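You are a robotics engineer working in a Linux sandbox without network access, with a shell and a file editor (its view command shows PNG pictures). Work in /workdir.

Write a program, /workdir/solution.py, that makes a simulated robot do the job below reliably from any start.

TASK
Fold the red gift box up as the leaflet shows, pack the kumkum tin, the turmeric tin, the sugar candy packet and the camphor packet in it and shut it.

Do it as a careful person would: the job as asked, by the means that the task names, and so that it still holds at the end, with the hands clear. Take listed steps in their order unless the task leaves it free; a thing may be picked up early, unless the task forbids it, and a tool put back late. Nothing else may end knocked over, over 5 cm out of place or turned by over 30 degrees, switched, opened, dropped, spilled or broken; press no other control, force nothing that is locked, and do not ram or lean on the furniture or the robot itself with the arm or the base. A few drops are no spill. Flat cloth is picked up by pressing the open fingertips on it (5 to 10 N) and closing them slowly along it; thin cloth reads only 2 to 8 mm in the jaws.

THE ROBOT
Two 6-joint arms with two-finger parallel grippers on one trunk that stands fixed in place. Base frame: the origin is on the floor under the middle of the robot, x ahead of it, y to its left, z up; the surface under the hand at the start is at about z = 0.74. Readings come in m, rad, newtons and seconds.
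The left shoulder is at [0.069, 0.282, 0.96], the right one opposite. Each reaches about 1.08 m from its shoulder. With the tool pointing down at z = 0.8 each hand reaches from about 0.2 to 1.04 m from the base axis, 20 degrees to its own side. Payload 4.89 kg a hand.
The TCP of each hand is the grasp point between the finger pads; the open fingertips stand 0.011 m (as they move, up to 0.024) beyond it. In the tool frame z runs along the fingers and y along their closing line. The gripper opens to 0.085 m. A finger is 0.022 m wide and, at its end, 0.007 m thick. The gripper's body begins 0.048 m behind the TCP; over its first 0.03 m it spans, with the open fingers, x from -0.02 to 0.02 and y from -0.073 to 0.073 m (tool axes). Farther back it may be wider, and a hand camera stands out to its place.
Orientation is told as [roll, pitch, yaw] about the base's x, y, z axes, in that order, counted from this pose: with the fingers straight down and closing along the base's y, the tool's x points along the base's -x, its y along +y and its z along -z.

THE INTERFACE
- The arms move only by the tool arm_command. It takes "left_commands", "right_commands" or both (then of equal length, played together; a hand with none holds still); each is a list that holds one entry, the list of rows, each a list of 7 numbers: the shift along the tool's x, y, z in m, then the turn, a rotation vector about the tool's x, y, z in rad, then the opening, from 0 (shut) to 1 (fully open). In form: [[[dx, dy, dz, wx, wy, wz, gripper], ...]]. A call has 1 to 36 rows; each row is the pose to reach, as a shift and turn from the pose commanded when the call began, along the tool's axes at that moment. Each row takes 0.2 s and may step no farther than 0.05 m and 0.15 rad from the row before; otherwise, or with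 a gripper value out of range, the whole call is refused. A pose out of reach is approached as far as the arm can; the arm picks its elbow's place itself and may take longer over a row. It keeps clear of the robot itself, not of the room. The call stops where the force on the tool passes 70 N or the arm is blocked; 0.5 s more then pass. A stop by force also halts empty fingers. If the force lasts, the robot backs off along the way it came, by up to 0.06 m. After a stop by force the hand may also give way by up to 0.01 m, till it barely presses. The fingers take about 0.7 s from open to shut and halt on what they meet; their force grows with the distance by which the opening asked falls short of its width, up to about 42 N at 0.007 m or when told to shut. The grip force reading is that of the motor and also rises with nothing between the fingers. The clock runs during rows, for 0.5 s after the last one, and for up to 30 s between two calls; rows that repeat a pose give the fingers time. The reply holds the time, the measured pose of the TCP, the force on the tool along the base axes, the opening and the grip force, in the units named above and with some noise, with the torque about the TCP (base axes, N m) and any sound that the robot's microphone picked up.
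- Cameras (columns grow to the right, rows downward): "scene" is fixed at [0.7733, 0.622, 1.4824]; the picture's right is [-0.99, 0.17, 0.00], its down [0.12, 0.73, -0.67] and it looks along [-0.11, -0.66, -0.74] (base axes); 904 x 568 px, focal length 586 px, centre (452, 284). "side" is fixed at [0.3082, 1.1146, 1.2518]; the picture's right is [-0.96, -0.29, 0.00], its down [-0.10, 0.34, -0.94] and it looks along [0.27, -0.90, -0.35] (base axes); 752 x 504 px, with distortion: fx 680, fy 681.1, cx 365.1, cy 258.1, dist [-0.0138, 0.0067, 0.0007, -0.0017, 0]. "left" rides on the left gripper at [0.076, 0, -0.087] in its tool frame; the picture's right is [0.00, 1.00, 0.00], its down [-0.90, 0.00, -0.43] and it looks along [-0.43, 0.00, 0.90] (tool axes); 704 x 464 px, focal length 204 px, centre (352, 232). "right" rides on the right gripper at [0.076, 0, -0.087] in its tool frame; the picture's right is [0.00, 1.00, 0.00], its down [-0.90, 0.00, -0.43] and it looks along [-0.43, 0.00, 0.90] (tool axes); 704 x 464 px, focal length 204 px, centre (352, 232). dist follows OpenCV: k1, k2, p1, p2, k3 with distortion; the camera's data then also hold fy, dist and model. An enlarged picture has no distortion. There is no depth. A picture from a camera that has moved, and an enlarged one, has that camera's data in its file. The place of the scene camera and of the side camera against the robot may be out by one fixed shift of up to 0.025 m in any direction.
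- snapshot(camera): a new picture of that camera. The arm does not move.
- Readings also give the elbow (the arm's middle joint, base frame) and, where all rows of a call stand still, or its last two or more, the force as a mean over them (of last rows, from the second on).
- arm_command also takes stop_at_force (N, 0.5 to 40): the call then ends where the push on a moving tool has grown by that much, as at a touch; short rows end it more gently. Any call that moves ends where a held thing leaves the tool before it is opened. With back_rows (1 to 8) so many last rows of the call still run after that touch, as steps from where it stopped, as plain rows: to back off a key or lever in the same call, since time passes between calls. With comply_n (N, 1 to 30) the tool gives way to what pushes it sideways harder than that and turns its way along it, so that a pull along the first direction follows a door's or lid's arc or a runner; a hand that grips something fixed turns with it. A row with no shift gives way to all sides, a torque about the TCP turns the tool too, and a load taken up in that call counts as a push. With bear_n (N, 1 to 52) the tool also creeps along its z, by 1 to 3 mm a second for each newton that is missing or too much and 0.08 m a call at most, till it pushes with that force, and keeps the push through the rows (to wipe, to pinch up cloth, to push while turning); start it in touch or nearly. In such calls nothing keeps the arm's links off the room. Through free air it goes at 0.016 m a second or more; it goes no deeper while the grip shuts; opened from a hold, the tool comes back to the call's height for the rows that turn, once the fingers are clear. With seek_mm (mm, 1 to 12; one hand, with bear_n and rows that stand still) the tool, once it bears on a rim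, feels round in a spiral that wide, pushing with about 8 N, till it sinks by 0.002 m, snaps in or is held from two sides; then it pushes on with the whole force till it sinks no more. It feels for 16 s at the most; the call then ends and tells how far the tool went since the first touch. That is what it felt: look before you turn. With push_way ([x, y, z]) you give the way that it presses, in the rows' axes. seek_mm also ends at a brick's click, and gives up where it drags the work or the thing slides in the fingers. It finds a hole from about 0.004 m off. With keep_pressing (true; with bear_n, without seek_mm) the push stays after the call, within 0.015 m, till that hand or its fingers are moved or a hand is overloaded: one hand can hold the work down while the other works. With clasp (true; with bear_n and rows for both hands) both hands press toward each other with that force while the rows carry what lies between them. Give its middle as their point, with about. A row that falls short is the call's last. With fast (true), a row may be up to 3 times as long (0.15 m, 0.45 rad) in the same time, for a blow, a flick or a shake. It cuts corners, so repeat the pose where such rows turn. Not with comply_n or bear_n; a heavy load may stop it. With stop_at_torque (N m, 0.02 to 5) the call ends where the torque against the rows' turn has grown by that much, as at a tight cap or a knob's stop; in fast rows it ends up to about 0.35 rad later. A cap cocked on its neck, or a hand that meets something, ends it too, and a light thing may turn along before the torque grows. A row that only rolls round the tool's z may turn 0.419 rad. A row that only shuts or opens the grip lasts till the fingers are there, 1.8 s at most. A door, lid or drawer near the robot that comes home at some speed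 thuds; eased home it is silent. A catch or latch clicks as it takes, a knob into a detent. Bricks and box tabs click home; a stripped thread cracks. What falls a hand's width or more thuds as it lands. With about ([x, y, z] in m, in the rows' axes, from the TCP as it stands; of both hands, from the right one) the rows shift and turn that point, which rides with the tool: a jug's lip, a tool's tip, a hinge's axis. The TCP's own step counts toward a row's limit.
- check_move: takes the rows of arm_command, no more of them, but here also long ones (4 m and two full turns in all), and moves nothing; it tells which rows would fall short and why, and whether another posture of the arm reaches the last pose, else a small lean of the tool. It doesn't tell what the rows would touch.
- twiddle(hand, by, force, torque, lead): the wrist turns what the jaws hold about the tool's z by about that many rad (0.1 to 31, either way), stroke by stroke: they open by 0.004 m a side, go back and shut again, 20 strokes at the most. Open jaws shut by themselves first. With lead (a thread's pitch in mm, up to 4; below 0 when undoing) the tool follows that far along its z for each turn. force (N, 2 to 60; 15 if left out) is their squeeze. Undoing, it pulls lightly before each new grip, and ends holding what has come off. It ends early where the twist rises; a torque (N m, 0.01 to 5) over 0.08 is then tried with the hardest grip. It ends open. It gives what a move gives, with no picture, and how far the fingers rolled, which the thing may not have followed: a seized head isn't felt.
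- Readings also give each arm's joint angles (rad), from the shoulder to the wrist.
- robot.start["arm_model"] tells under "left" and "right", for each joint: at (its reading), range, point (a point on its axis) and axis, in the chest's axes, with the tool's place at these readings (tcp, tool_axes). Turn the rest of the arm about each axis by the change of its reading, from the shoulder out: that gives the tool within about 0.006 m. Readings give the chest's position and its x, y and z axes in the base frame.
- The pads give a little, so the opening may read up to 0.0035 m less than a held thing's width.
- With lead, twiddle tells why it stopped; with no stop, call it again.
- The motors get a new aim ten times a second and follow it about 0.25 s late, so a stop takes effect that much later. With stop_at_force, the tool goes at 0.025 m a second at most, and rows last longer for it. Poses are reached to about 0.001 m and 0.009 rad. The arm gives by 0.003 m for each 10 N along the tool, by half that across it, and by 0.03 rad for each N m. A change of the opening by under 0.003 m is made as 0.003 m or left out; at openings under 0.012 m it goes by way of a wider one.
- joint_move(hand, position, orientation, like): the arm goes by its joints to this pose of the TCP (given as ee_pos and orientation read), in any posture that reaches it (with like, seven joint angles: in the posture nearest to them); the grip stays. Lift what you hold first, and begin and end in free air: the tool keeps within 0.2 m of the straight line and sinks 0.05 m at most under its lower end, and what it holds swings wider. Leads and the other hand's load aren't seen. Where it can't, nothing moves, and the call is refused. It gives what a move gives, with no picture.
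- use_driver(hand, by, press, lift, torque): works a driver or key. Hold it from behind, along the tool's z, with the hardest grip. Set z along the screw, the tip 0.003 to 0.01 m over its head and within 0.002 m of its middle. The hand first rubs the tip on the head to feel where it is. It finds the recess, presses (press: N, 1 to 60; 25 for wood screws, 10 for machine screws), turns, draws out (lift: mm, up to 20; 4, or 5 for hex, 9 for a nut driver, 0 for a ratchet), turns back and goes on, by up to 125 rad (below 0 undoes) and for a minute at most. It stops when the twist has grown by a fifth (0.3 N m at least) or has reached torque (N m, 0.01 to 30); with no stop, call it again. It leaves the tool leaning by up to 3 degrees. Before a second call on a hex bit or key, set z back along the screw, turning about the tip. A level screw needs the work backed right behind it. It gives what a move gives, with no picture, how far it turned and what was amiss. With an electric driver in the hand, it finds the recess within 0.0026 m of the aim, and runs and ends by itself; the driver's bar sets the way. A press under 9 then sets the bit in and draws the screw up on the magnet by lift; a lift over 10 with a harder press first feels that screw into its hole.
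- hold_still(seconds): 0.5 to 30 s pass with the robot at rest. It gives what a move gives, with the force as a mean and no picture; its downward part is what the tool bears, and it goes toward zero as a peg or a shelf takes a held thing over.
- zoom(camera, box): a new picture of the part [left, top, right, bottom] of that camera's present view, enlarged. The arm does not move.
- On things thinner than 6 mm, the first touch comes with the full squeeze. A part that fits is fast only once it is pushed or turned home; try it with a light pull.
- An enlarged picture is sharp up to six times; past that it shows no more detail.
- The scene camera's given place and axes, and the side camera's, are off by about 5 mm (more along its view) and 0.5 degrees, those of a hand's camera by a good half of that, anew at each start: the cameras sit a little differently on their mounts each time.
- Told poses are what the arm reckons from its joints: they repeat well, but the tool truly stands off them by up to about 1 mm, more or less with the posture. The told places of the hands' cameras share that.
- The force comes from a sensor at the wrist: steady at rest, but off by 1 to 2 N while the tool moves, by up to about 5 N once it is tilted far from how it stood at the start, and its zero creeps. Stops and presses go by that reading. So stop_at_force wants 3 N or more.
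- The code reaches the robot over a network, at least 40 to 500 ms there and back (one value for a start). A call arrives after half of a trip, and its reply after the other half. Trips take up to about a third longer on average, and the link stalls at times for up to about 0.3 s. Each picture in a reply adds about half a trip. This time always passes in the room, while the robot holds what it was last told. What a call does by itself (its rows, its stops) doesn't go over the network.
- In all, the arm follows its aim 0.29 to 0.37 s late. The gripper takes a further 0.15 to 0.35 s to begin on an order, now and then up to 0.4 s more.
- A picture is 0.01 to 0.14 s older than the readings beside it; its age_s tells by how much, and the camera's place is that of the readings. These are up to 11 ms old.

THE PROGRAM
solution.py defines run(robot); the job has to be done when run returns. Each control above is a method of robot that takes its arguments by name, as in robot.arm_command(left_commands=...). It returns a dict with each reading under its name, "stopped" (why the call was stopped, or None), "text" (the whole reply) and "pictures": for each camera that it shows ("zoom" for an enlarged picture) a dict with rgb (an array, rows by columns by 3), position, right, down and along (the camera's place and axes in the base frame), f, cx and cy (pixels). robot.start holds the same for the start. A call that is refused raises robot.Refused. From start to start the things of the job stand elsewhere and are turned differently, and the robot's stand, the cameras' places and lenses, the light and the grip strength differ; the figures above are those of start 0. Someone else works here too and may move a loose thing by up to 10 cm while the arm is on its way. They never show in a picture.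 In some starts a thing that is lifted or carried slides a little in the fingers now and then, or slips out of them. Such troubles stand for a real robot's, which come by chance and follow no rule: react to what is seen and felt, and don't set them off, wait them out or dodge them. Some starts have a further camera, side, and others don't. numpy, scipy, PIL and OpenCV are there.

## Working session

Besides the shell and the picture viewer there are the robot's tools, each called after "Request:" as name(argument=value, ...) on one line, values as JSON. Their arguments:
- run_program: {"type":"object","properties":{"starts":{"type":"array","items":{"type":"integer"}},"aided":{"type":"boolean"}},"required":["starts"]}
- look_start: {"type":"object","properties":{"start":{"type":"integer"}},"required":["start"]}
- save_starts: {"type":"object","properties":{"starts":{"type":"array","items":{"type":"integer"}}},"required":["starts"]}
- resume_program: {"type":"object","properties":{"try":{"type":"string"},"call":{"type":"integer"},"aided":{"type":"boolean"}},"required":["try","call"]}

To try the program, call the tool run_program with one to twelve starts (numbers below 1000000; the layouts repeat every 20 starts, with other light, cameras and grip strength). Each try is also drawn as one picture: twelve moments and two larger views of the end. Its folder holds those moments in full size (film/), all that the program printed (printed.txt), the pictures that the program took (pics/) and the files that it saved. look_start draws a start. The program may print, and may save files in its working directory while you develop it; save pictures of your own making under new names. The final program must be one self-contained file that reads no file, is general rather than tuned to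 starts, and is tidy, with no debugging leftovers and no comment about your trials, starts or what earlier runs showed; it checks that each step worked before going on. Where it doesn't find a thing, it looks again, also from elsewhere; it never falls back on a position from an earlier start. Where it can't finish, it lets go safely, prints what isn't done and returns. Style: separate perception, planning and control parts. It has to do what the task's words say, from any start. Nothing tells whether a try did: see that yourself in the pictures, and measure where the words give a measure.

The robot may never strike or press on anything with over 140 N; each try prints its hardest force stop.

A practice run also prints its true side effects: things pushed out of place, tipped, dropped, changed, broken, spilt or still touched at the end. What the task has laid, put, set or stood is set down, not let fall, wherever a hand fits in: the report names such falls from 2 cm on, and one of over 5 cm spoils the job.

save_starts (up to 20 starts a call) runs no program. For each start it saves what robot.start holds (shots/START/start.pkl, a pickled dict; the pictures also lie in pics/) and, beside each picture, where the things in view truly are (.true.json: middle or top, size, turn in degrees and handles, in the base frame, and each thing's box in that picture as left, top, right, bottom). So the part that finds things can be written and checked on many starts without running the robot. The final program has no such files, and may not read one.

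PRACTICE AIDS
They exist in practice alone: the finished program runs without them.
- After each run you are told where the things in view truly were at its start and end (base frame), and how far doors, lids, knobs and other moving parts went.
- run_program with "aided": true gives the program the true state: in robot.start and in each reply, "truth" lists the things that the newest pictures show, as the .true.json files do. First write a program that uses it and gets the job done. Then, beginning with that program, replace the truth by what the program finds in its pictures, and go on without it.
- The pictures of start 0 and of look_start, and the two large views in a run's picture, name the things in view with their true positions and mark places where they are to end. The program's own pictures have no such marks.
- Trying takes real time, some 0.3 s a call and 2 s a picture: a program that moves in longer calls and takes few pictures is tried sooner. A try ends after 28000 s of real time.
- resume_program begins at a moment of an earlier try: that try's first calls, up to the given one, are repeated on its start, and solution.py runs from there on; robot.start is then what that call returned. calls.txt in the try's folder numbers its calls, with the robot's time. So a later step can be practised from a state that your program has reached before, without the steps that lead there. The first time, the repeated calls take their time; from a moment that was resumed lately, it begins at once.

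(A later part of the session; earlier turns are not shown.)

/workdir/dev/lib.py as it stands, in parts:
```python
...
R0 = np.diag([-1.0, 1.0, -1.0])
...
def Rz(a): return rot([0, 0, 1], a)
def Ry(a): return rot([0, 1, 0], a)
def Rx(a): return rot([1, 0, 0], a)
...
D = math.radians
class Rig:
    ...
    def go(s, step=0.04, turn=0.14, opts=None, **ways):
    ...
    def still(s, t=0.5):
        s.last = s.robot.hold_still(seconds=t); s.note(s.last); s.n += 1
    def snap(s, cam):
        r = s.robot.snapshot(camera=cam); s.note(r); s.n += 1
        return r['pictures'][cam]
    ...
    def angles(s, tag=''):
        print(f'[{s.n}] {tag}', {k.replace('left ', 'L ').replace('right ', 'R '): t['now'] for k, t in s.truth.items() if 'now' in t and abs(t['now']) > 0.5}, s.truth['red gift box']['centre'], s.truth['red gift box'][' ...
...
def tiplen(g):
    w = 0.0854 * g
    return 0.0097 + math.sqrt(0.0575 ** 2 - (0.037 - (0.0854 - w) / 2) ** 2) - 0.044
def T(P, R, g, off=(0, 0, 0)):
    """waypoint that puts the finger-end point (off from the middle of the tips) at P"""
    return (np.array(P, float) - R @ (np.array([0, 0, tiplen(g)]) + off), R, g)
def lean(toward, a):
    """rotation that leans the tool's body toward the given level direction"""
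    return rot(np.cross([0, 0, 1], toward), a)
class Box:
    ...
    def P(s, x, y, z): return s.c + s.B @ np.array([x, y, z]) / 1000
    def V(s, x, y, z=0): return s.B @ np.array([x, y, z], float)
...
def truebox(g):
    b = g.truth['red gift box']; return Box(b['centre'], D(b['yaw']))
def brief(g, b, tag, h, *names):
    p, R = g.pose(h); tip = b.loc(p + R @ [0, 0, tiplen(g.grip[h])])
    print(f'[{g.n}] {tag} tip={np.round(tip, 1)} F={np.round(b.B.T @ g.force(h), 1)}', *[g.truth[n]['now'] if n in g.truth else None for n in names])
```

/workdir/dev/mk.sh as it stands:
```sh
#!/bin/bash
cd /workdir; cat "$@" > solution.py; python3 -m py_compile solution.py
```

Request:
resume_program(try="014_start8", call=9, aided=true)

```text
start 8: the program ran to its end; ended at 107 s after 20 calls; force stops 0; side effects: gift box is still touched; picture: runs/015_start8/film.png
truly, at the start (base frame, m): red gift box middle [0.673, 0.044, 0.741], turned -105.0 degrees; kumkum tin middle [0.829, 0.307, 0.752], turned -103.0 degrees; red gift box inside top [0.677, 0.043, 0.743], turned -105.0 degrees; turmeric tin middle [0.65, 0.378, 0.752], turned 56.0 degrees; sugar candy packet middle [0.759, -0.269, 0.752], turned 164.0 degrees; camphor packet middle [0.803, -0.172, 0.751], turned 57.0 degrees; red gift box left front ear middle [0.624, 0.177, 0.741], turned to -0.0 degrees (shut 90.0, open 0.0); red gift box right inner wall middle [0.625, -0.131, 0.741], turned to 0.0 degrees (shut 90.0, open 0.0); red gift box front wall middle [0.593, 0.067, 0.741], turned to 0.0 degrees (shut 90.0, open 0.0); red gift box right wall top middle [0.633, -0.102, 0.741], turned to 0.0 degrees (shut 90.0, open 0.0); red gift box right front ear middle [0.563, -0.044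, 0.741], turned to -0.0 degrees (shut 90.0, open 0.0); red gift box right outer wall middle [0.641, -0.072, 0.741], turned to -0.0 degrees (shut 90.0, open 0.0); red gift box left outer wall middle [0.705, 0.161, 0.741], turned to -0.0 degrees (shut 90.0, open 0.0); red gift box left wall top middle [0.714, 0.191, 0.741], turned to 0.0 degrees (shut 90.0, open 0.0); red gift box left inner wall middle [0.722, 0.22, 0.741], turned to 0.0 degrees (shut 90.0, open 0.0); red gift box right back ear middle [0.722, -0.088, 0.741], turned to 0.0 degrees (shut 90.0, open 0.0)
truly, at the end (base frame, m): red gift box middle [0.674, 0.046, 0.741], turned -106.0 degrees; kumkum tin middle [0.829, 0.307, 0.752], turned -103.0 degrees; red gift box inside top [0.678, 0.045, 0.743], turned -106.0 degrees; turmeric tin middle [0.65, 0.378, 0.752], turned 56.0 degrees; sugar candy packet middle [0.759, -0.269, 0.752], turned 164.0 degrees; camphor packet middle [0.803, -0.172, 0.751], turned 57.0 degrees; red gift box front wall middle [0.595, 0.068, 0.752], turned to 21.9 degrees (shut 90.0, open 0.0); red gift box back wall middle [0.755, 0.023, 0.741], turned to 0.0 degrees (shut 90.0, open 0.0); red gift box left front ear middle [0.628, 0.178, 0.751], turned to 0.0 degrees (shut 90.0, open 0.0); red gift box right outer wall middle [0.641, -0.071, 0.742], turned to 0.2 degrees (shut 90.0, open 0.0); red gift box left outer wall middle [0.707, 0.162, 0.742], turned to 0.0 degrees (shut 90.0, open 0.0); red gift box right back ear middle [0.722, -0.087, 0.742], turned to 0.0 degrees (shut 90.0, open 0.0); red gift box left back ear middle [0.785, 0.134, 0.742], turned to 0.1 degrees (shut 90.0, open 0.0); red gift box right front ear middle [0.565, -0.043, 0.751], turned to 0.0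 degrees (shut 90.0, open 0.0); red gift box lid middle [0.834, 0.0, 0.742], turned to -0.0 degrees (shut 90.0, open 0.0); red gift box left wall top middle [0.716, 0.192, 0.742], turned to -0.0 degrees (shut 90.0, open 0.0)
truly, parts that move: red gift box left front ear turns from 90 (shut) to 0 (open) degrees: -0 at the start, -0 to 0.1 on the way, 0 at the end; red gift box right inner wall turns from 90 (shut) to 0 (open) degrees: 0 at the start, 0 to 0 on the way, 0 at the end; red gift box front wall turns from 90 (shut) to 0 (open) degrees: 0 at the start, 0 to 61.5 on the way, 21.9 at the end; red gift box right wall top turns from 90 (shut) to 0 (open) degrees: 0 at the start, 0 to 0 on the way, -0 at the end; red gift box right front ear turns from 90 (shut) to 0 (open) degrees: -0 at the start, -0 to -0 on the way, 0 at the end; red gift box right outer wall turns from 90 (shut) to 0 (open) degrees: -0 at the start, -0 to 0.3 on the way, 0.2 at the end; red gift box left outer wall turns from 90 (shut) to 0 (open) degrees: -0 at the start, -0 to -0 on the way, 0 at the end; red gift box left wall top turns from 90 (shut) to 0 (open) degrees: 0 at the start, 0 to 0 on the way, -0 at the end
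[2] re tip=[-24.5 -99.3  23.1] F=[-0.  -6.  -0.1] 48.2
[3] a 60 tip=[-24.4 -89.5  31.5] F=[-1.2 -2.8 -2.4] 61.5
[4]    off tip=[ -24.8 -164.4   21. ] F=[-0.3 -0.3 -0.1] 29.3
[5] a 75 tip=[-25.  -77.5  33.3] F=[-0.5 -0.1 -0.1] 26.6
[6]    off tip=[ -25.1 -114.5   20.4] F=[-0.1  0.1  0.1] 21.9
[7] a 90 tip=[-25.2 -67.3  33.2] F=[-0.2 -0.2 -0.5] 21.9
[8]    off tip=[-24.7 -95.8  20.8] F=[-0.2  1.   1. ] 16.5
[9] a 105 tip=[-25.2 -58.   32.9] F=[-0.6  0.1 -0.2] 21.9
[10]    off tip=[-25.1 -85.   21. ] F=[-0.5  0.9  0.7] 20.9
[11] a 120 tip=[-25.  -46.2  32.8] F=[-0.5  0.5  0.3] 21.9
[12]    off tip=[-25.  -77.7  20.3] F=[-0.5 -0.1 -0.2] 21.9
[13] a 135 tip=[-24.7 -39.8  25.2] F=[-0.1  0.2 -0.5] 21.9
[14]    off tip=[-25.3 -70.7  21. ] F=[-0.6  0.1 -0.1] 21.9
[15] a 145 tip=[-24.9 -27.7  24.7] F=[-1.   0.1 -0.2] 21.9
[16]    off tip=[-24.5 -66.5  20.4] F=[-0.4 -0.1  0. ] 21.9
[18]  {'front wall': 21.9} [0.674, 0.045, 0.741] -106.0 0
[20]  {'front wall': 21.9} [0.674, 0.046, 0.741] -106.0 0
```

```bash
cd /workdir; cat > dev/e4.py <<'EOF'
def run(robot):
    g = Rig(robot); b = truebox(g)
    Rl = Rz(b.yaw + D(90)) @ R0
    n = b.V(0, 1); X = -25
    def W(y, z, ph):
        R = lean(b.V(0, -1), D(ph)) @ Rl; return T(b.P(X, y, z), R, 0, (np.sign((R.T @ b.V(0, 1))[0]) * 0.011, 0, 0))
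    def A(a, r=44): return W(-56.3 - r * math.cos(D(a)) - 1.5 * math.sin(D(a)), 1.5 + r * math.sin(D(a)) - 1.5 * math.cos(D(a)), 22)
    g.go(left=[W(-125, 6, 10)])
    g.go(left=[W(-106, 6, 10), W(-99, 17, 22), A(40)], step=.004, turn=.05); brief(g, b, 're', 'left', 'front wall')
    cur = 40
    for a in (75, 90, 90, 90, 110, 130, 130, 145):
        g.go(left=[A(x) for x in np.arange(cur, a + 1, 5)] + [A(a)] * 2, step=0.005); brief(g, b, f'a {a}', 'left', 'front wall')
        cur = max(10, int((a * .6 - 30) / 5) * 5)
        g.go(left=[A(x) for x in np.arange(a, cur - 1, -5)] + [A(cur)] * 2, step=0.01); brief(g, b, f'   off', 'left', 'front wall')
    g.still(10); g.snap('left'); g.angles(); g.still(30); g.snap('left'); g.angles()
EOF
dev/mk.sh dev/lib.py dev/e4.py
```

```text
(no output)
```

Request:
resume_program(try="014_start8", call=9, aided=true)

```text
start 8: the program ran to its end; ended at 142 s after 22 calls; force stops 0; side effects: gift box is still touched; picture: runs/016_start8/film.png
truly, at the start (base frame, m): red gift box middle [0.673, 0.044, 0.741], turned -105.0 degrees; kumkum tin middle [0.829, 0.307, 0.752], turned -103.0 degrees; red gift box inside top [0.677, 0.043, 0.743], turned -105.0 degrees; turmeric tin middle [0.65, 0.378, 0.752], turned 56.0 degrees; sugar candy packet middle [0.759, -0.269, 0.752], turned 164.0 degrees; camphor packet middle [0.803, -0.172, 0.751], turned 57.0 degrees; red gift box left front ear middle [0.624, 0.177, 0.741], turned to -0.0 degrees (shut 90.0, open 0.0); red gift box right inner wall middle [0.625, -0.131, 0.741], turned to 0.0 degrees (shut 90.0, open 0.0); red gift box front wall middle [0.593, 0.067, 0.741], turned to 0.0 degrees (shut 90.0, open 0.0); red gift box right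 wall top middle [0.633, -0.102, 0.741], turned to 0.0 degrees (shut 90.0, open 0.0); red gift box right front ear middle [0.563, -0.044, 0.741], turned to -0.0 degrees (shut 90.0, open 0.0); red gift box right outer wall middle [0.641, -0.072, 0.741], turned to -0.0 degrees (shut 90.0, open 0.0); red gift box left outer wall middle [0.705, 0.161, 0.741], turned to -0.0 degrees (shut 90.0, open 0.0); red gift box left wall top middle [0.714, 0.191, 0.741], turned to 0.0 degrees (shut 90.0, open 0.0); red gift box left inner wall middle [0.722, 0.22, 0.741], turned to 0.0 degrees (shut 90.0, open 0.0); red gift box right back ear middle [0.722, -0.088, 0.741], turned to 0.0 degrees (shut 90.0, open 0.0)
truly, at the end (base frame, m): red gift box middle [0.674, 0.046, 0.741], turned -106.0 degrees; kumkum tin middle [0.829, 0.307, 0.752], turned -103.0 degrees; red gift box inside top [0.678, 0.045, 0.743], turned -106.0 degrees; turmeric tin middle [0.65, 0.378, 0.752], turned 56.0 degrees; sugar candy packet middle [0.759, -0.269, 0.752], turned 164.0 degrees; camphor packet middle [0.803, -0.172, 0.751], turned 57.0 degrees; red gift box front wall middle [0.615, 0.063, 0.768], turned to 79.3 degrees (shut 90.0, open 0.0); red gift box back wall middle [0.755, 0.023, 0.741], turned to 0.0 degrees (shut 90.0, open 0.0); red gift box left front ear middle [0.646, 0.173, 0.767], turned to -2.4 degrees (shut 90.0, open 0.0); red gift box right outer wall middle [0.641, -0.07, 0.742], turned to 0.1 degrees (shut 90.0, open 0.0); red gift box left outer wall middle [0.707, 0.162, 0.741], turned to 0.0 degrees (shut 90.0, open 0.0); red gift box right back ear middle [0.722, -0.087, 0.742], turned to 0.0 degrees (shut 90.0, open 0.0); red gift box left back ear middle [0.785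, 0.134, 0.742], turned to 0.1 degrees (shut 90.0, open 0.0); red gift box right front ear middle [0.583, -0.047, 0.767], turned to -2.4 degrees (shut 90.0, open 0.0); red gift box lid middle [0.834, 0.0, 0.742], turned to -0.0 degrees (shut 90.0, open 0.0); red gift box right wall top middle [0.632, -0.1, 0.742], turned to -0.0 degrees (shut 90.0, open 0.0)
truly, parts that move: red gift box left front ear turns from 90 (shut) to 0 (open) degrees: -0 at the start, -14.9 to 0.1 on the way, -2.4 at the end; red gift box right inner wall turns from 90 (shut) to 0 (open) degrees: 0 at the start, 0 to 0 on the way, 0 at the end; red gift box front wall turns from 90 (shut) to 0 (open) degrees: 0 at the start, 0 to 142.1 on the way, 79.3 at the end; red gift box right wall top turns from 90 (shut) to 0 (open) degrees: 0 at the start, 0 to 0 on the way, -0 at the end; red gift box right front ear turns from 90 (shut) to 0 (open) degrees: -0 at the start, -14.9 to -0 on the way, -2.4 at the end; red gift box right outer wall turns from 90 (shut) to 0 (open) degrees: -0 at the start, -0 to 0.3 on the way, 0.1 at the end; red gift box left outer wall turns from 90 (shut) to 0 (open) degrees: -0 at the start, -0 to -0 on the way, 0 at the end; red gift box left wall top turns from 90 (shut) to 0 (open) degrees: 0 at the start, 0 to 0 on the way, -0 at the end
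[2] re tip=[ -24.6 -102.3   23.6] F=[-0.1 -5.7 -0.6] 44.9
[3] a 75 tip=[-24.5 -80.4  37.9] F=[-0.7 -3.7 -3.1] 74.1
[4]    off tip=[ -25.  -109.1    7. ] F=[-0.1  0.2 -0. ] 36.9
[5] a 90 tip=[-25.1 -68.4  40.4] F=[-1.  -4.  -1.9] 90.2
[6]    off tip=[ -24.6 -108.1   11.2] F=[-0.  -0.   0.1] 45.9
[7] a 90 tip=[-25.  -68.3  40.7] F=[-1.4 -4.  -1.6] 90.7
[8]    off tip=[ -24.8 -107.9   11. ] F=[-0.2  0.2 -0. ] 48.9
[9] a 90 tip=[-25.1 -68.3  40.5] F=[-0.6 -3.  -1.4] 90.8
[10]    off tip=[ -25.  -108.1   10.9] F=[-0.8 -0.2  0.2] 50.4
[11] a 110 tip=[-24.9 -53.5  38.8] F=[-0.5 -4.3 -1.1] 110.6
[12]    off tip=[ -25.6 -103.2   21.3] F=[-0.6  0.2  0.5] 58.5
[13] a 130 tip=[-25.2 -39.5  32.1] F=[-1.  -4.2  0.4] 130.3
[14]    off tip=[-25.1 -98.2  27.5] F=[-0.4 -0.1  0.1] 69.1
[15] a 130 tip=[-24.8 -39.6  32.2] F=[-0.4 -3.   2. ] 130.4
[16]    off tip=[-24.8 -97.9  27.8] F=[-0.3  0.6  0.4] 72.9
[17] a 145 tip=[-25.  -33.1  25.4] F=[ -1.7 -10.4   4.3] 142.1
[18]    off tip=[-25.2 -92.5  32.3] F=[-0.9  0.4 -0.6] 79.3
[20]  {'front wall': 79.3, 'L front ear': -2.4, 'R front ear': -2.4} [0.674, 0.046, 0.741] -106.0 0
[22]  {'front wall': 79.3, 'L front ear': -2.4, 'R front ear': -2.4} [0.674, 0.046, 0.741] -106.0 0
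```

```bash
cd /workdir; python3 - <<'EOF'
s=open('dev/e4.py').read()
i=s.index('    for a in (75')
s=s[:i]+'''    for a, t in ((90, 0), (90, 30), (120, 0), (120, 5), (120, 30), (135, 10)):
        g.go(left=[A(x) for x in np.arange(cur, a + 1, 5)] + [A(a)] * 2, step=0.005)
        if t: g.still(t)
        brief(g, b, f'a {a} {t}', 'left', 'front wall')
        cur = max(10, int((a * .6 - 30) / 5) * 5)
        g.go(left=[A(x) for x in np.arange(a, cur - 1, -5)] + [A(cur)] * 2, step=0.01); brief(g, b, f'   off', 'left', 'front wall')
    g.still(30); g.snap('left'); g.angles()
'''
open('dev/e4.py','w').write(s)
EOF
dev/mk.sh dev/lib.py dev/e4.py
```

```text
(no output)
```

Request:
resume_program(try="014_start8", call=9, aided=true)

```text
start 8: the program ran to its end; ended at 192 s after 20 calls; force stops 0; side effects: gift box is still touched; picture: runs/017_start8/film.png
truly, at the start (base frame, m): red gift box middle [0.673, 0.044, 0.741], turned -105.0 degrees; kumkum tin middle [0.829, 0.307, 0.752], turned -103.0 degrees; red gift box inside top [0.677, 0.043, 0.743], turned -105.0 degrees; turmeric tin middle [0.65, 0.378, 0.752], turned 56.0 degrees; sugar candy packet middle [0.759, -0.269, 0.752], turned 164.0 degrees; camphor packet middle [0.803, -0.172, 0.751], turned 57.0 degrees; red gift box left front ear middle [0.624, 0.177, 0.741], turned to -0.0 degrees (shut 90.0, open 0.0); red gift box right inner wall middle [0.625, -0.131, 0.741], turned to 0.0 degrees (shut 90.0, open 0.0); red gift box front wall middle [0.593, 0.067, 0.741], turned to 0.0 degrees (shut 90.0, open 0.0); red gift box right wall top middle [0.633, -0.102, 0.741], turned to 0.0 degrees (shut 90.0, open 0.0); red gift box right front ear middle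 [0.563, -0.044, 0.741], turned to -0.0 degrees (shut 90.0, open 0.0); red gift box right outer wall middle [0.641, -0.072, 0.741], turned to -0.0 degrees (shut 90.0, open 0.0); red gift box left outer wall middle [0.705, 0.161, 0.741], turned to -0.0 degrees (shut 90.0, open 0.0); red gift box left wall top middle [0.714, 0.191, 0.741], turned to 0.0 degrees (shut 90.0, open 0.0); red gift box left inner wall middle [0.722, 0.22, 0.741], turned to 0.0 degrees (shut 90.0, open 0.0); red gift box right back ear middle [0.722, -0.088, 0.741], turned to 0.0 degrees (shut 90.0, open 0.0)
truly, at the end (base frame, m): red gift box middle [0.674, 0.046, 0.741], turned -106.0 degrees; kumkum tin middle [0.829, 0.307, 0.752], turned -103.0 degrees; red gift box inside top [0.678, 0.045, 0.743], turned -106.0 degrees; turmeric tin middle [0.65, 0.378, 0.752], turned 56.0 degrees; sugar candy packet middle [0.759, -0.269, 0.752], turned 164.0 degrees; camphor packet middle [0.803, -0.172, 0.751], turned 57.0 degrees; red gift box front wall middle [0.615, 0.063, 0.768], turned to 80.0 degrees (shut 90.0, open 0.0); red gift box back wall middle [0.755, 0.023, 0.741], turned to 0.0 degrees (shut 90.0, open 0.0); red gift box left front ear middle [0.647, 0.173, 0.767], turned to -1.0 degrees (shut 90.0, open 0.0); red gift box right outer wall middle [0.641, -0.07, 0.742], turned to 0.1 degrees (shut 90.0, open 0.0); red gift box left outer wall middle [0.708, 0.162, 0.742], turned to 0.0 degrees (shut 90.0, open 0.0); red gift box right back ear middle [0.722, -0.087, 0.742], turned to 0.0 degrees (shut 90.0, open 0.0); red gift box left back ear middle [0.785, 0.133, 0.742], turned to 0.1 degrees (shut 90.0, open 0.0); red gift box right front ear middle [0.584, -0.047, 0.767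], turned to -1.0 degrees (shut 90.0, open 0.0); red gift box lid middle [0.834, 0.0, 0.742], turned to -0.0 degrees (shut 90.0, open 0.0); red gift box right wall top middle [0.632, -0.1, 0.742], turned to -0.0 degrees (shut 90.0, open 0.0)
truly, parts that move: red gift box left front ear turns from 90 (shut) to 0 (open) degrees: -0 at the start, -1 to 0.1 on the way, -1 at the end; red gift box right inner wall turns from 90 (shut) to 0 (open) degrees: 0 at the start, 0 to 0 on the way, 0 at the end; red gift box front wall turns from 90 (shut) to 0 (open) degrees: 0 at the start, 0 to 134.8 on the way, 80 at the end; red gift box right wall top turns from 90 (shut) to 0 (open) degrees: 0 at the start, 0 to 0 on the way, -0 at the end; red gift box right front ear turns from 90 (shut) to 0 (open) degrees: -0 at the start, -1 to -0 on the way, -1 at the end; red gift box right outer wall turns from 90 (shut) to 0 (open) degrees: -0 at the start, -0 to 0.3 on the way, 0.1 at the end; red gift box left outer wall turns from 90 (shut) to 0 (open) degrees: -0 at the start, -0 to -0 on the way, 0 at the end; red gift box left wall top turns from 90 (shut) to 0 (open) degrees: 0 at the start, 0 to 0 on the way, -0 at the end
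[2] re tip=[ -24.6 -102.3   23.6] F=[-0.1 -5.7 -0.6] 44.9
[3] a 90 0 tip=[-24.4 -68.7  39.9] F=[ 1.2 -3.9 -1.3] 90.0
[4]    off tip=[ -24.9 -107.9   10.7] F=[-0.4  0.2  0.2] 45.7
[6] a 90 30 tip=[-25.3 -68.4  40.8] F=[-0.7 -3.6 -0.7] 90.7
[7]    off tip=[ -24.9 -108.    10.8] F=[-0.3  0.2  0.4] 52.6
[8] a 120 0 tip=[-25.  -45.5  37.1] F=[-0.5 -3.6  0.3] 120.4
[9]    off tip=[ -25.1 -100.4   24.6] F=[-0.2  0.5  0.1] 63.2
[11] a 120 5 tip=[-25.  -46.3  36.2] F=[-0.5 -3.5  0.4] 120.6
[12]    off tip=[ -25.  -100.8   24.9] F=[-0.5  0.8  0.6] 70.5
[14] a 120 30 tip=[-25.2 -45.5  36.1] F=[-1.1 -3.   0.9] 121.6
[15]    off tip=[ -25.  -100.3   24.3] F=[-0.7  0.3  0.2] 71.9
[17] a 135 10 tip=[-25.1 -36.9  30. ] F=[-0.7 -2.9  1.8] 134.8
[18]    off tip=[-24.8 -95.2  29.7] F=[-0.2  0.5  0.1] 80.1
[20]  {'front wall': 80.0, 'L front ear': -1.0, 'R front ear': -1.0} [0.674, 0.046, 0.741] -106.0 0
```

```bash
cd /workdir
cat > dev/e5.py <<'EOF'
def chk(g, **ways):
    kw = {}
    for h, W in ways.items():
        p, R = g.cmd[h]
        kw[h + '_commands'] = [[[*map(float, R.T @ (w[0] - p)), *map(float, Rot.from_matrix(R.T @ w[1]).as_rotvec()), float(w[2])] for w in W]]
    try: return g.robot.check_move(**kw)['text']
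    except g.robot.Refused as e: return 'REFUSED ' + str(e)
def run(robot):
    g = Rig(robot)
    g.go(left=[T([.55, .2, .85], R0, 0)], right=[T([.55, -.2, .85], R0, 0)])
    ds = np.arange(0.12, 0.02, -0.005)
    for yl in (0, 90):
        print('yaw', yl, chk(g, left=[T([.55, d, .85], Rz(D(-yl)) @ R0, 0) for d in ds], right=[T([.55, -d, .85], Rz(D(yl)) @ R0, 0) for d in ds])[:330])
    ds = np.arange(0.06, -0.02, -0.004)
    print('lean25', chk(g, left=[T([.55, d, .85], Rx(D(-25)) @ R0, 0) for d in ds], right=[T([.55, -d, .85], Rx(D(25)) @ R0, 0) for d in ds])[:330])
    for yaw in (0, 90):
        print('side', yaw, chk(g, right=[T([.55, -.1, .78], Rx(D(a)) @ Rz(D(yaw)) @ R0, 0) for a in range(5, 91, 5)])[:330])
    print('fwd', chk(g, right=[T([.55, -.0, .9], Ry(D(-a)) @ Rz(D(90)) @ R0, 0) for a in range(5, 121, 5)])[:330])
EOF
dev/mk.sh dev/lib.py dev/e5.py
```

```text
(no output)
```

Request:
run_program(starts=[8])

```text
start 8: the program ran to its end; ended at 4 s after 7 calls; force stops 0; side effects: none; picture: runs/018_start8/film.png
truly, at the start (base frame, m): red gift box middle [0.673, 0.044, 0.741], turned -105.0 degrees; kumkum tin middle [0.829, 0.307, 0.752], turned -103.0 degrees; red gift box inside top [0.677, 0.043, 0.743], turned -105.0 degrees; turmeric tin middle [0.65, 0.378, 0.752], turned 56.0 degrees; sugar candy packet middle [0.759, -0.269, 0.752], turned 164.0 degrees; camphor packet middle [0.803, -0.172, 0.751], turned 57.0 degrees; red gift box left front ear middle [0.624, 0.177, 0.741], turned to -0.0 degrees (shut 90.0, open 0.0); red gift box right inner wall middle [0.625, -0.131, 0.741], turned to 0.0 degrees (shut 90.0, open 0.0); red gift box front wall middle [0.593, 0.067, 0.741], turned to 0.0 degrees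 (shut 90.0, open 0.0); red gift box right wall top middle [0.633, -0.102, 0.741], turned to 0.0 degrees (shut 90.0, open 0.0); red gift box right front ear middle [0.563, -0.044, 0.741], turned to -0.0 degrees (shut 90.0, open 0.0); red gift box right outer wall middle [0.641, -0.072, 0.741], turned to -0.0 degrees (shut 90.0, open 0.0); red gift box left outer wall middle [0.705, 0.161, 0.741], turned to -0.0 degrees (shut 90.0, open 0.0); red gift box left wall top middle [0.714, 0.191, 0.741], turned to 0.0 degrees (shut 90.0, open 0.0); red gift box left inner wall middle [0.722, 0.22, 0.741], turned to 0.0 degrees (shut 90.0, open 0.0); red gift box right back ear middle [0.722, -0.088, 0.741], turned to 0.0 degrees (shut 90.0, open 0.0)
truly, at the end (base frame, m): red gift box middle [0.673, 0.044, 0.741], turned -105.0 degrees; kumkum tin middle [0.829, 0.307, 0.752], turned -103.0 degrees; red gift box inside top [0.677, 0.043, 0.743], turned -105.0 degrees; turmeric tin middle [0.65, 0.378, 0.752], turned 56.0 degrees; sugar candy packet middle [0.759, -0.269, 0.752], turned 164.0 degrees; camphor packet middle [0.803, -0.172, 0.751], turned 57.0 degrees; red gift box left front ear middle [0.624, 0.177, 0.741], turned to -0.0 degrees (shut 90.0, open 0.0); red gift box right inner wall middle [0.625, -0.131, 0.741], turned to 0.0 degrees (shut 90.0, open 0.0); red gift box right wall top middle [0.633, -0.102, 0.741], turned to 0.0 degrees (shut 90.0, open 0.0); red gift box front wall middle [0.593, 0.067, 0.741], turned to 0.0 degrees (shut 90.0, open 0.0); red gift box right front ear middle [0.563, -0.044, 0.741], turned to -0.0 degrees (shut 90.0, open 0.0); red gift box right outer wall middle [0.641, -0.072, 0.741], turned to -0.0 degrees (shut 90.0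, open 0.0); red gift box left outer wall middle [0.705, 0.161, 0.741], turned to -0.0 degrees (shut 90.0, open 0.0); red gift box left wall top middle [0.714, 0.191, 0.741], turned to 0.0 degrees (shut 90.0, open 0.0); red gift box left inner wall middle [0.722, 0.22, 0.741], turned to 0.0 degrees (shut 90.0, open 0.0); red gift box right back ear middle [0.722, -0.088, 0.741], turned to 0.0 degrees (shut 90.0, open 0.0)
truly, parts that move: red gift box left front ear turns from 90 (shut) to 0 (open) degrees: -0 at the start, -0 to -0 on the way, -0 at the end; red gift box right inner wall turns from 90 (shut) to 0 (open) degrees: 0 at the start, 0 to 0 on the way, 0 at the end; red gift box front wall turns from 90 (shut) to 0 (open) degrees: 0 at the start, 0 to 0 on the way, 0 at the end; red gift box right wall top turns from 90 (shut) to 0 (open) degrees: 0 at the start, 0 to 0 on the way, 0 at the end; red gift box right front ear turns from 90 (shut) to 0 (open) degrees: -0 at the start, -0 to -0 on the way, -0 at the end; red gift box right outer wall turns from 90 (shut) to 0 (open) degrees: -0 at the start, -0 to -0 on the way, -0 at the end; red gift box left outer wall turns from 90 (shut) to 0 (open) degrees: -0 at the start, -0 to -0 on the way, -0 at the end; red gift box left wall top turns from 90 (shut) to 0 (open) degrees: 0 at the start, 0 to 0 on the way, 0 at the end
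yaw 0 every row is in reach
yaw 90 every row is in reach
lean25 every row is in reach
side 0 every row is in reach
side 90 every row is in reach
fwd right hand would fall short: row 22, 23, 24 (row 22: joint 4 at its end (1 is at the shoulder); short by 0.004 m and 0.122 rad; another posture of the arm reaches the last pose)
```

```bash
cd /workdir && ls && cat dev/lib.py
```

```text
__pycache__
dev
pics
runs
shots
solution.py
start0
tmp
import json, math, pickle
import numpy as np, cv2
from scipy.spatial.transform import Rotation as Rot
from PIL import Image
np.set_printoptions(precision=4, suppress=True, linewidth=160)
R0 = np.diag([-1.0, 1.0, -1.0])
TABLE = 0.74
def rot(axis, a):
    axis = np.asarray(axis, float)
    return Rot.from_rotvec(axis / np.linalg.norm(axis) * a).as_matrix()
def Rz(a): return rot([0, 0, 1], a)
def Ry(a): return rot([0, 1, 0], a)
def Rx(a): return rot([1, 0, 0], a)
def rpy(o): return Rot.from_euler('xyz', o).as_matrix() @ R0
def to_rpy(R): return Rot.from_matrix(R @ R0.T).as_euler('xyz')
D = math.radians
class Rig:
    def __init__(s, robot):
        s.robot = robot; s.last = robot.start; s.n = 0
        s.cmd = {}; s.grip = {}
        for h in ('left', 'right'):
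            s.sync(h); s.grip[h] = min(1.0, max(0.0, s.last[h + '_grip_width'] / 0.085))
            if s.grip[h] > .97: s.grip[h] = 1.0
        s.truth = {}; s.note(robot.start)
    def note(s, r):
        for t in r.get('truth') or []: s.truth[t['name'].replace('red gift box ', '')] = t
    def pose(s, h): return np.array(s.last[h + '_ee_pos']), rpy(s.last[h + '_orientation'])
    def force(s, h): return np.array(s.last.get(h + '_mean force', s.last[h + '_force']))
    def sync(s, h): s.cmd[h] = s.pose(h)
    def dense(s, h, way, step, turn):
        out = []; p, R = s.cmd[h]; g = s.grip[h]
        for w in way:
            q, Q = np.array(w[0], float), w[1]; g2 = w[2] if len(w) > 2 else g
            rv = Rot.from_matrix(R.T @ Q).as_rotvec()
            n = max(1, int(math.ceil(max(np.linalg.norm(q - p) / step, np.linalg.norm(rv) / turn) - 1e-6)))
            for i in range(1, n + 1):
                out.append((p + (q - p) * i / n, R @ Rot.from_rotvec(rv * i / n).as_matrix(), g2))
            p, R, g = q, Q, g2
        return out
    def go(s, step=0.04, turn=0.14, opts=None, **ways):
        paths = {h: s.dense(h, w, step, turn) for h, w in ways.items()}
        n = max(len(p) for p in paths.values())
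        for h in paths: paths[h] += [paths[h][-1]] * (n - len(paths[h]))
        for i in range(0, n, 36):
            kw = dict(opts or {})
            for h, P in paths.items():
                p, R = s.cmd[h]
                kw[h + '_commands'] = [[[*map(float, R.T @ (q - p)), *map(float, Rot.from_matrix(R.T @ Q).as_rotvec()), float(g)] for q, Q, g in P[i:i + 36]]]
            s.last = s.robot.arm_command(**kw); s.note(s.last); s.n += 1
            for h, P in paths.items():
                e = P[i:i + 36][-1]; s.cmd[h] = e[:2]; s.grip[h] = e[2]
            if s.last['stopped']:
                'as much as was asked' in s.last['stopped'] or print('STOP', s.n, s.last['stopped'])
                for h in paths: s.sync(h)
                return s.last['stopped']
    def rel(s, h, d, **k):
        p, R = s.cmd[h]; return s.go(**{h: [(p + np.array(d), R)]}, **k)
    def setgrip(s, **g): s.go(**{h: [(*s.cmd[h], v)] for h, v in g.items()})
    def still(s, t=0.5):
        s.last = s.robot.hold_still(seconds=t); s.note(s.last); s.n += 1
    def snap(s, cam):
        r = s.robot.snapshot(camera=cam); s.note(r); s.n += 1
        return r['pictures'][cam]
    def zoom(s, cam, box):
        r = s.robot.zoom(camera=cam, box=[int(b) for b in box]); s.note(r); s.n += 1
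        return r['pictures']['zoom']
    def zoom_at(s, cam, pic, P, half):
        u, v = project(pic, P); z = (np.array(P) - pic['position']) @ pic['along']; w = half * pic['f'] / z
        H, W = pic['rgb'].shape[:2]; hh = w * H / W
        return s.zoom(cam, [max(0, u - w), max(0, v - hh), min(W, u + w), min(H, v + hh)])
    def show(s, tag, *hs):
        for h in hs or ('left', 'right'):
            p, R = s.pose(h)
            print(f'[{s.n}] {tag} t={s.last["time_s"]} {h} p={p} err={(p - s.cmd[h][0]) * 1000} F={s.force(h)} w={s.last[h + "_grip_width"]}')
    def angles(s, tag=''):
        print(f'[{s.n}] {tag}', {k.replace('left ', 'L ').replace('right ', 'R '): t['now'] for k, t in s.truth.items() if 'now' in t and abs(t['now']) > 0.5}, s.truth['red gift box']['centre'], s.truth['red gift box']['yaw'], s.truth['red gift box']['tilt'])
def project(pic, P):
    d = np.asarray(P, float) - pic['position']; z = d @ pic['along']
    return np.stack([pic['cx'] + pic['f'] * (d @ pic['right']) / z, pic['cy'] + pic['f'] * (d @ pic['down']) / z], -1)
def backproject(pic, uv, z):
    uv = np.asarray(uv, float)
    d = pic['along'] + (uv[..., :1] - pic['cx']) / pic['f'] * pic['right'] + (uv[..., 1:] - pic['cy']) / pic['f'] * pic['down']
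    return pic['position'] + d * (z - pic['position'][2]) / d[..., 2:]
def loadpic(path):
    j = json.load(open(path + '.json')); j = {k: np.array(v) if isinstance(v, list) else v for k, v in j.items()}
    j['rgb'] = np.asarray(Image.open(path + '.png').convert('RGB')); return j
def tiplen(g):
    w = 0.0854 * g
    return 0.0097 + math.sqrt(0.0575 ** 2 - (0.037 - (0.0854 - w) / 2) ** 2) - 0.044
def T(P, R, g, off=(0, 0, 0)):
    """waypoint that puts the finger-end point (off from the middle of the tips) at P"""
    return (np.array(P, float) - R @ (np.array([0, 0, tiplen(g)]) + off), R, g)
def lean(toward, a):
    """rotation that leans the tool's body toward the given level direction"""
    return rot(np.cross([0, 0, 1], toward), a)
class Box:
    def __init__(s, c, yaw): s.c = np.array([c[0], c[1], TABLE]); s.yaw = yaw; s.B = Rz(yaw)
    def P(s, x, y, z): return s.c + s.B @ np.array([x, y, z]) / 1000
    def V(s, x, y, z=0): return s.B @ np.array([x, y, z], float)
    def loc(s, P): return s.B.T @ (P - s.c) * 1000
def truebox(g):
    b = g.truth['red gift box']; return Box(b['centre'], D(b['yaw']))
def brief(g, b, tag, h, *names):
    p, R = g.pose(h); tip = b.loc(p + R @ [0, 0, tiplen(g.grip[h])])
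    print(f'[{g.n}] {tag} tip={np.round(tip, 1)} F={np.round(b.B.T @ g.force(h), 1)}', *[g.truth[n]['now'] if n in g.truth else None for n in names])
```

View /workdir/start0/pics/000_scene.png

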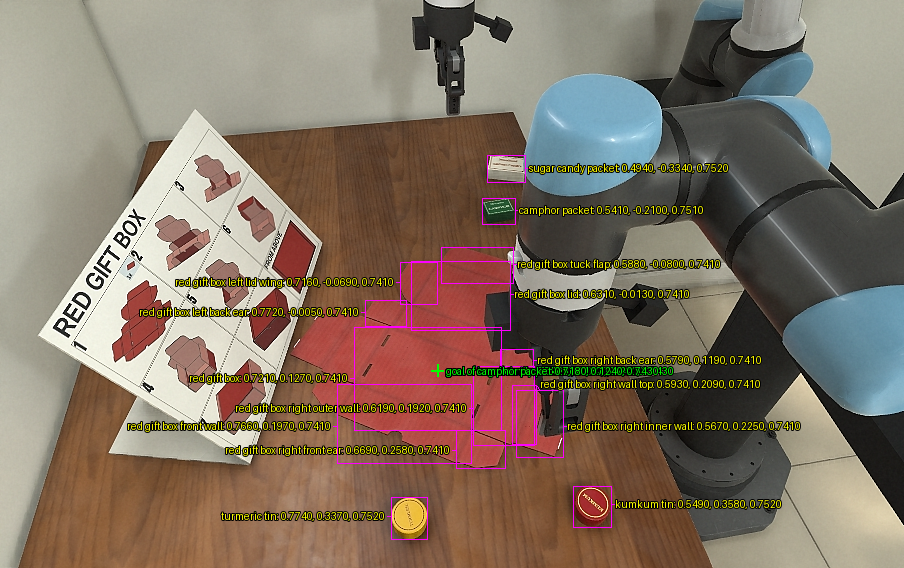

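```bash
cd /workdir && cat dev/e4.py && cat dev/e3.py && ls dev tmp runs && cat dev/mk.sh dev/last.sh
```

```text
def run(robot):
    g = Rig(robot); b = truebox(g)
    Rl = Rz(b.yaw + D(90)) @ R0
    n = b.V(0, 1); X = -25
    def W(y, z, ph):
        R = lean(b.V(0, -1), D(ph)) @ Rl; return T(b.P(X, y, z), R, 0, (np.sign((R.T @ b.V(0, 1))[0]) * 0.011, 0, 0))
    def A(a, r=44): return W(-56.3 - r * math.cos(D(a)) - 1.5 * math.sin(D(a)), 1.5 + r * math.sin(D(a)) - 1.5 * math.cos(D(a)), 22)
    g.go(left=[W(-125, 6, 10)])
    g.go(left=[W(-106, 6, 10), W(-99, 17, 22), A(40)], step=.004, turn=.05); brief(g, b, 're', 'left', 'front wall')
    cur = 40
    for a, t in ((90, 0), (90, 30), (120, 0), (120, 5), (120, 30), (135, 10)):
        g.go(left=[A(x) for x in np.arange(cur, a + 1, 5)] + [A(a)] * 2, step=0.005)
        if t: g.still(t)
        brief(g, b, f'a {a} {t}', 'left', 'front wall')
        cur = max(10, int((a * .6 - 30) / 5) * 5)
        g.go(left=[A(x) for x in np.arange(a, cur - 1, -5)] + [A(cur)] * 2, step=0.01); brief(g, b, f'   off', 'left', 'front wall')
    g.still(30); g.snap('left'); g.angles()
def run(robot):
    g = Rig(robot)
    P = np.array([0.56, 0.32, TABLE])
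    g.go(left=[T(P + [0, 0, .1], R0, 0)])
    for name, R, G, off, in [('v0', R0, 0, (0, 0, 0)), ('v1', R0, 1, (0, 0, 0)), ('v.5', R0, .5, (0, 0, 0)),
                      ('x20', Ry(D(20)) @ R0, 0, (-.011, 0, 0)), ('x45', Ry(D(45)) @ R0, 0, (-.011, 0, 0)),
                      ('y20', Rx(D(-20)) @ R0, 0, (0, .007, 0)), ('y45', Rx(D(-45)) @ R0, 0, (0, .007, 0))]:
        g.go(left=[T(P + [0, 0, .025], R, G, off)] * 4)
        g.go(left=[T(P + [0, 0, .003], R, G, off)] * 3); f0 = g.force('left')
        out = []
        for z in (0.5, -1, -2.5, -4, -7):
            g.go(left=[T(P + [0, 0, z / 1000], R, G, off)] * 3)
            p, Q = g.pose('left'); tip = p + Q @ (np.array([0, 0, tiplen(G)]) + off)
            out.append((round((tip[2] - TABLE) * 1000, 1), round(g.force('left')[2] - f0[2], 1)))
        print(name, ' '.join(f'{a}:{b}' for a, b in out), g.last['left_grip_width'])
        g.rel('left', [0, 0, .03])
dev:
e1.py
e2.py
e3.py
e4.py
e5.py
last.sh
lib.py
mk.sh
rect.py

runs:
002_start1
003_start1
004_start1
005_start19
006_start8
007_start8
008_start8
009_start8
010_start8
011_start8
012_start8
013_start8
014_start8
015_start8
016_start8
017_start8
018_start8

tmp:
a.png
b.png
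grip.png
leaf.png
m0.png
m1.png
m2.png
m3.png
m4.png
#!/bin/bash
cd /workdir; cat "$@" > solution.py; python3 -m py_compile solution.py
#!/bin/bash
cd /workdir; r=$(ls -dt runs/* | head -1); echo $r; cat $r/printed.txt
```

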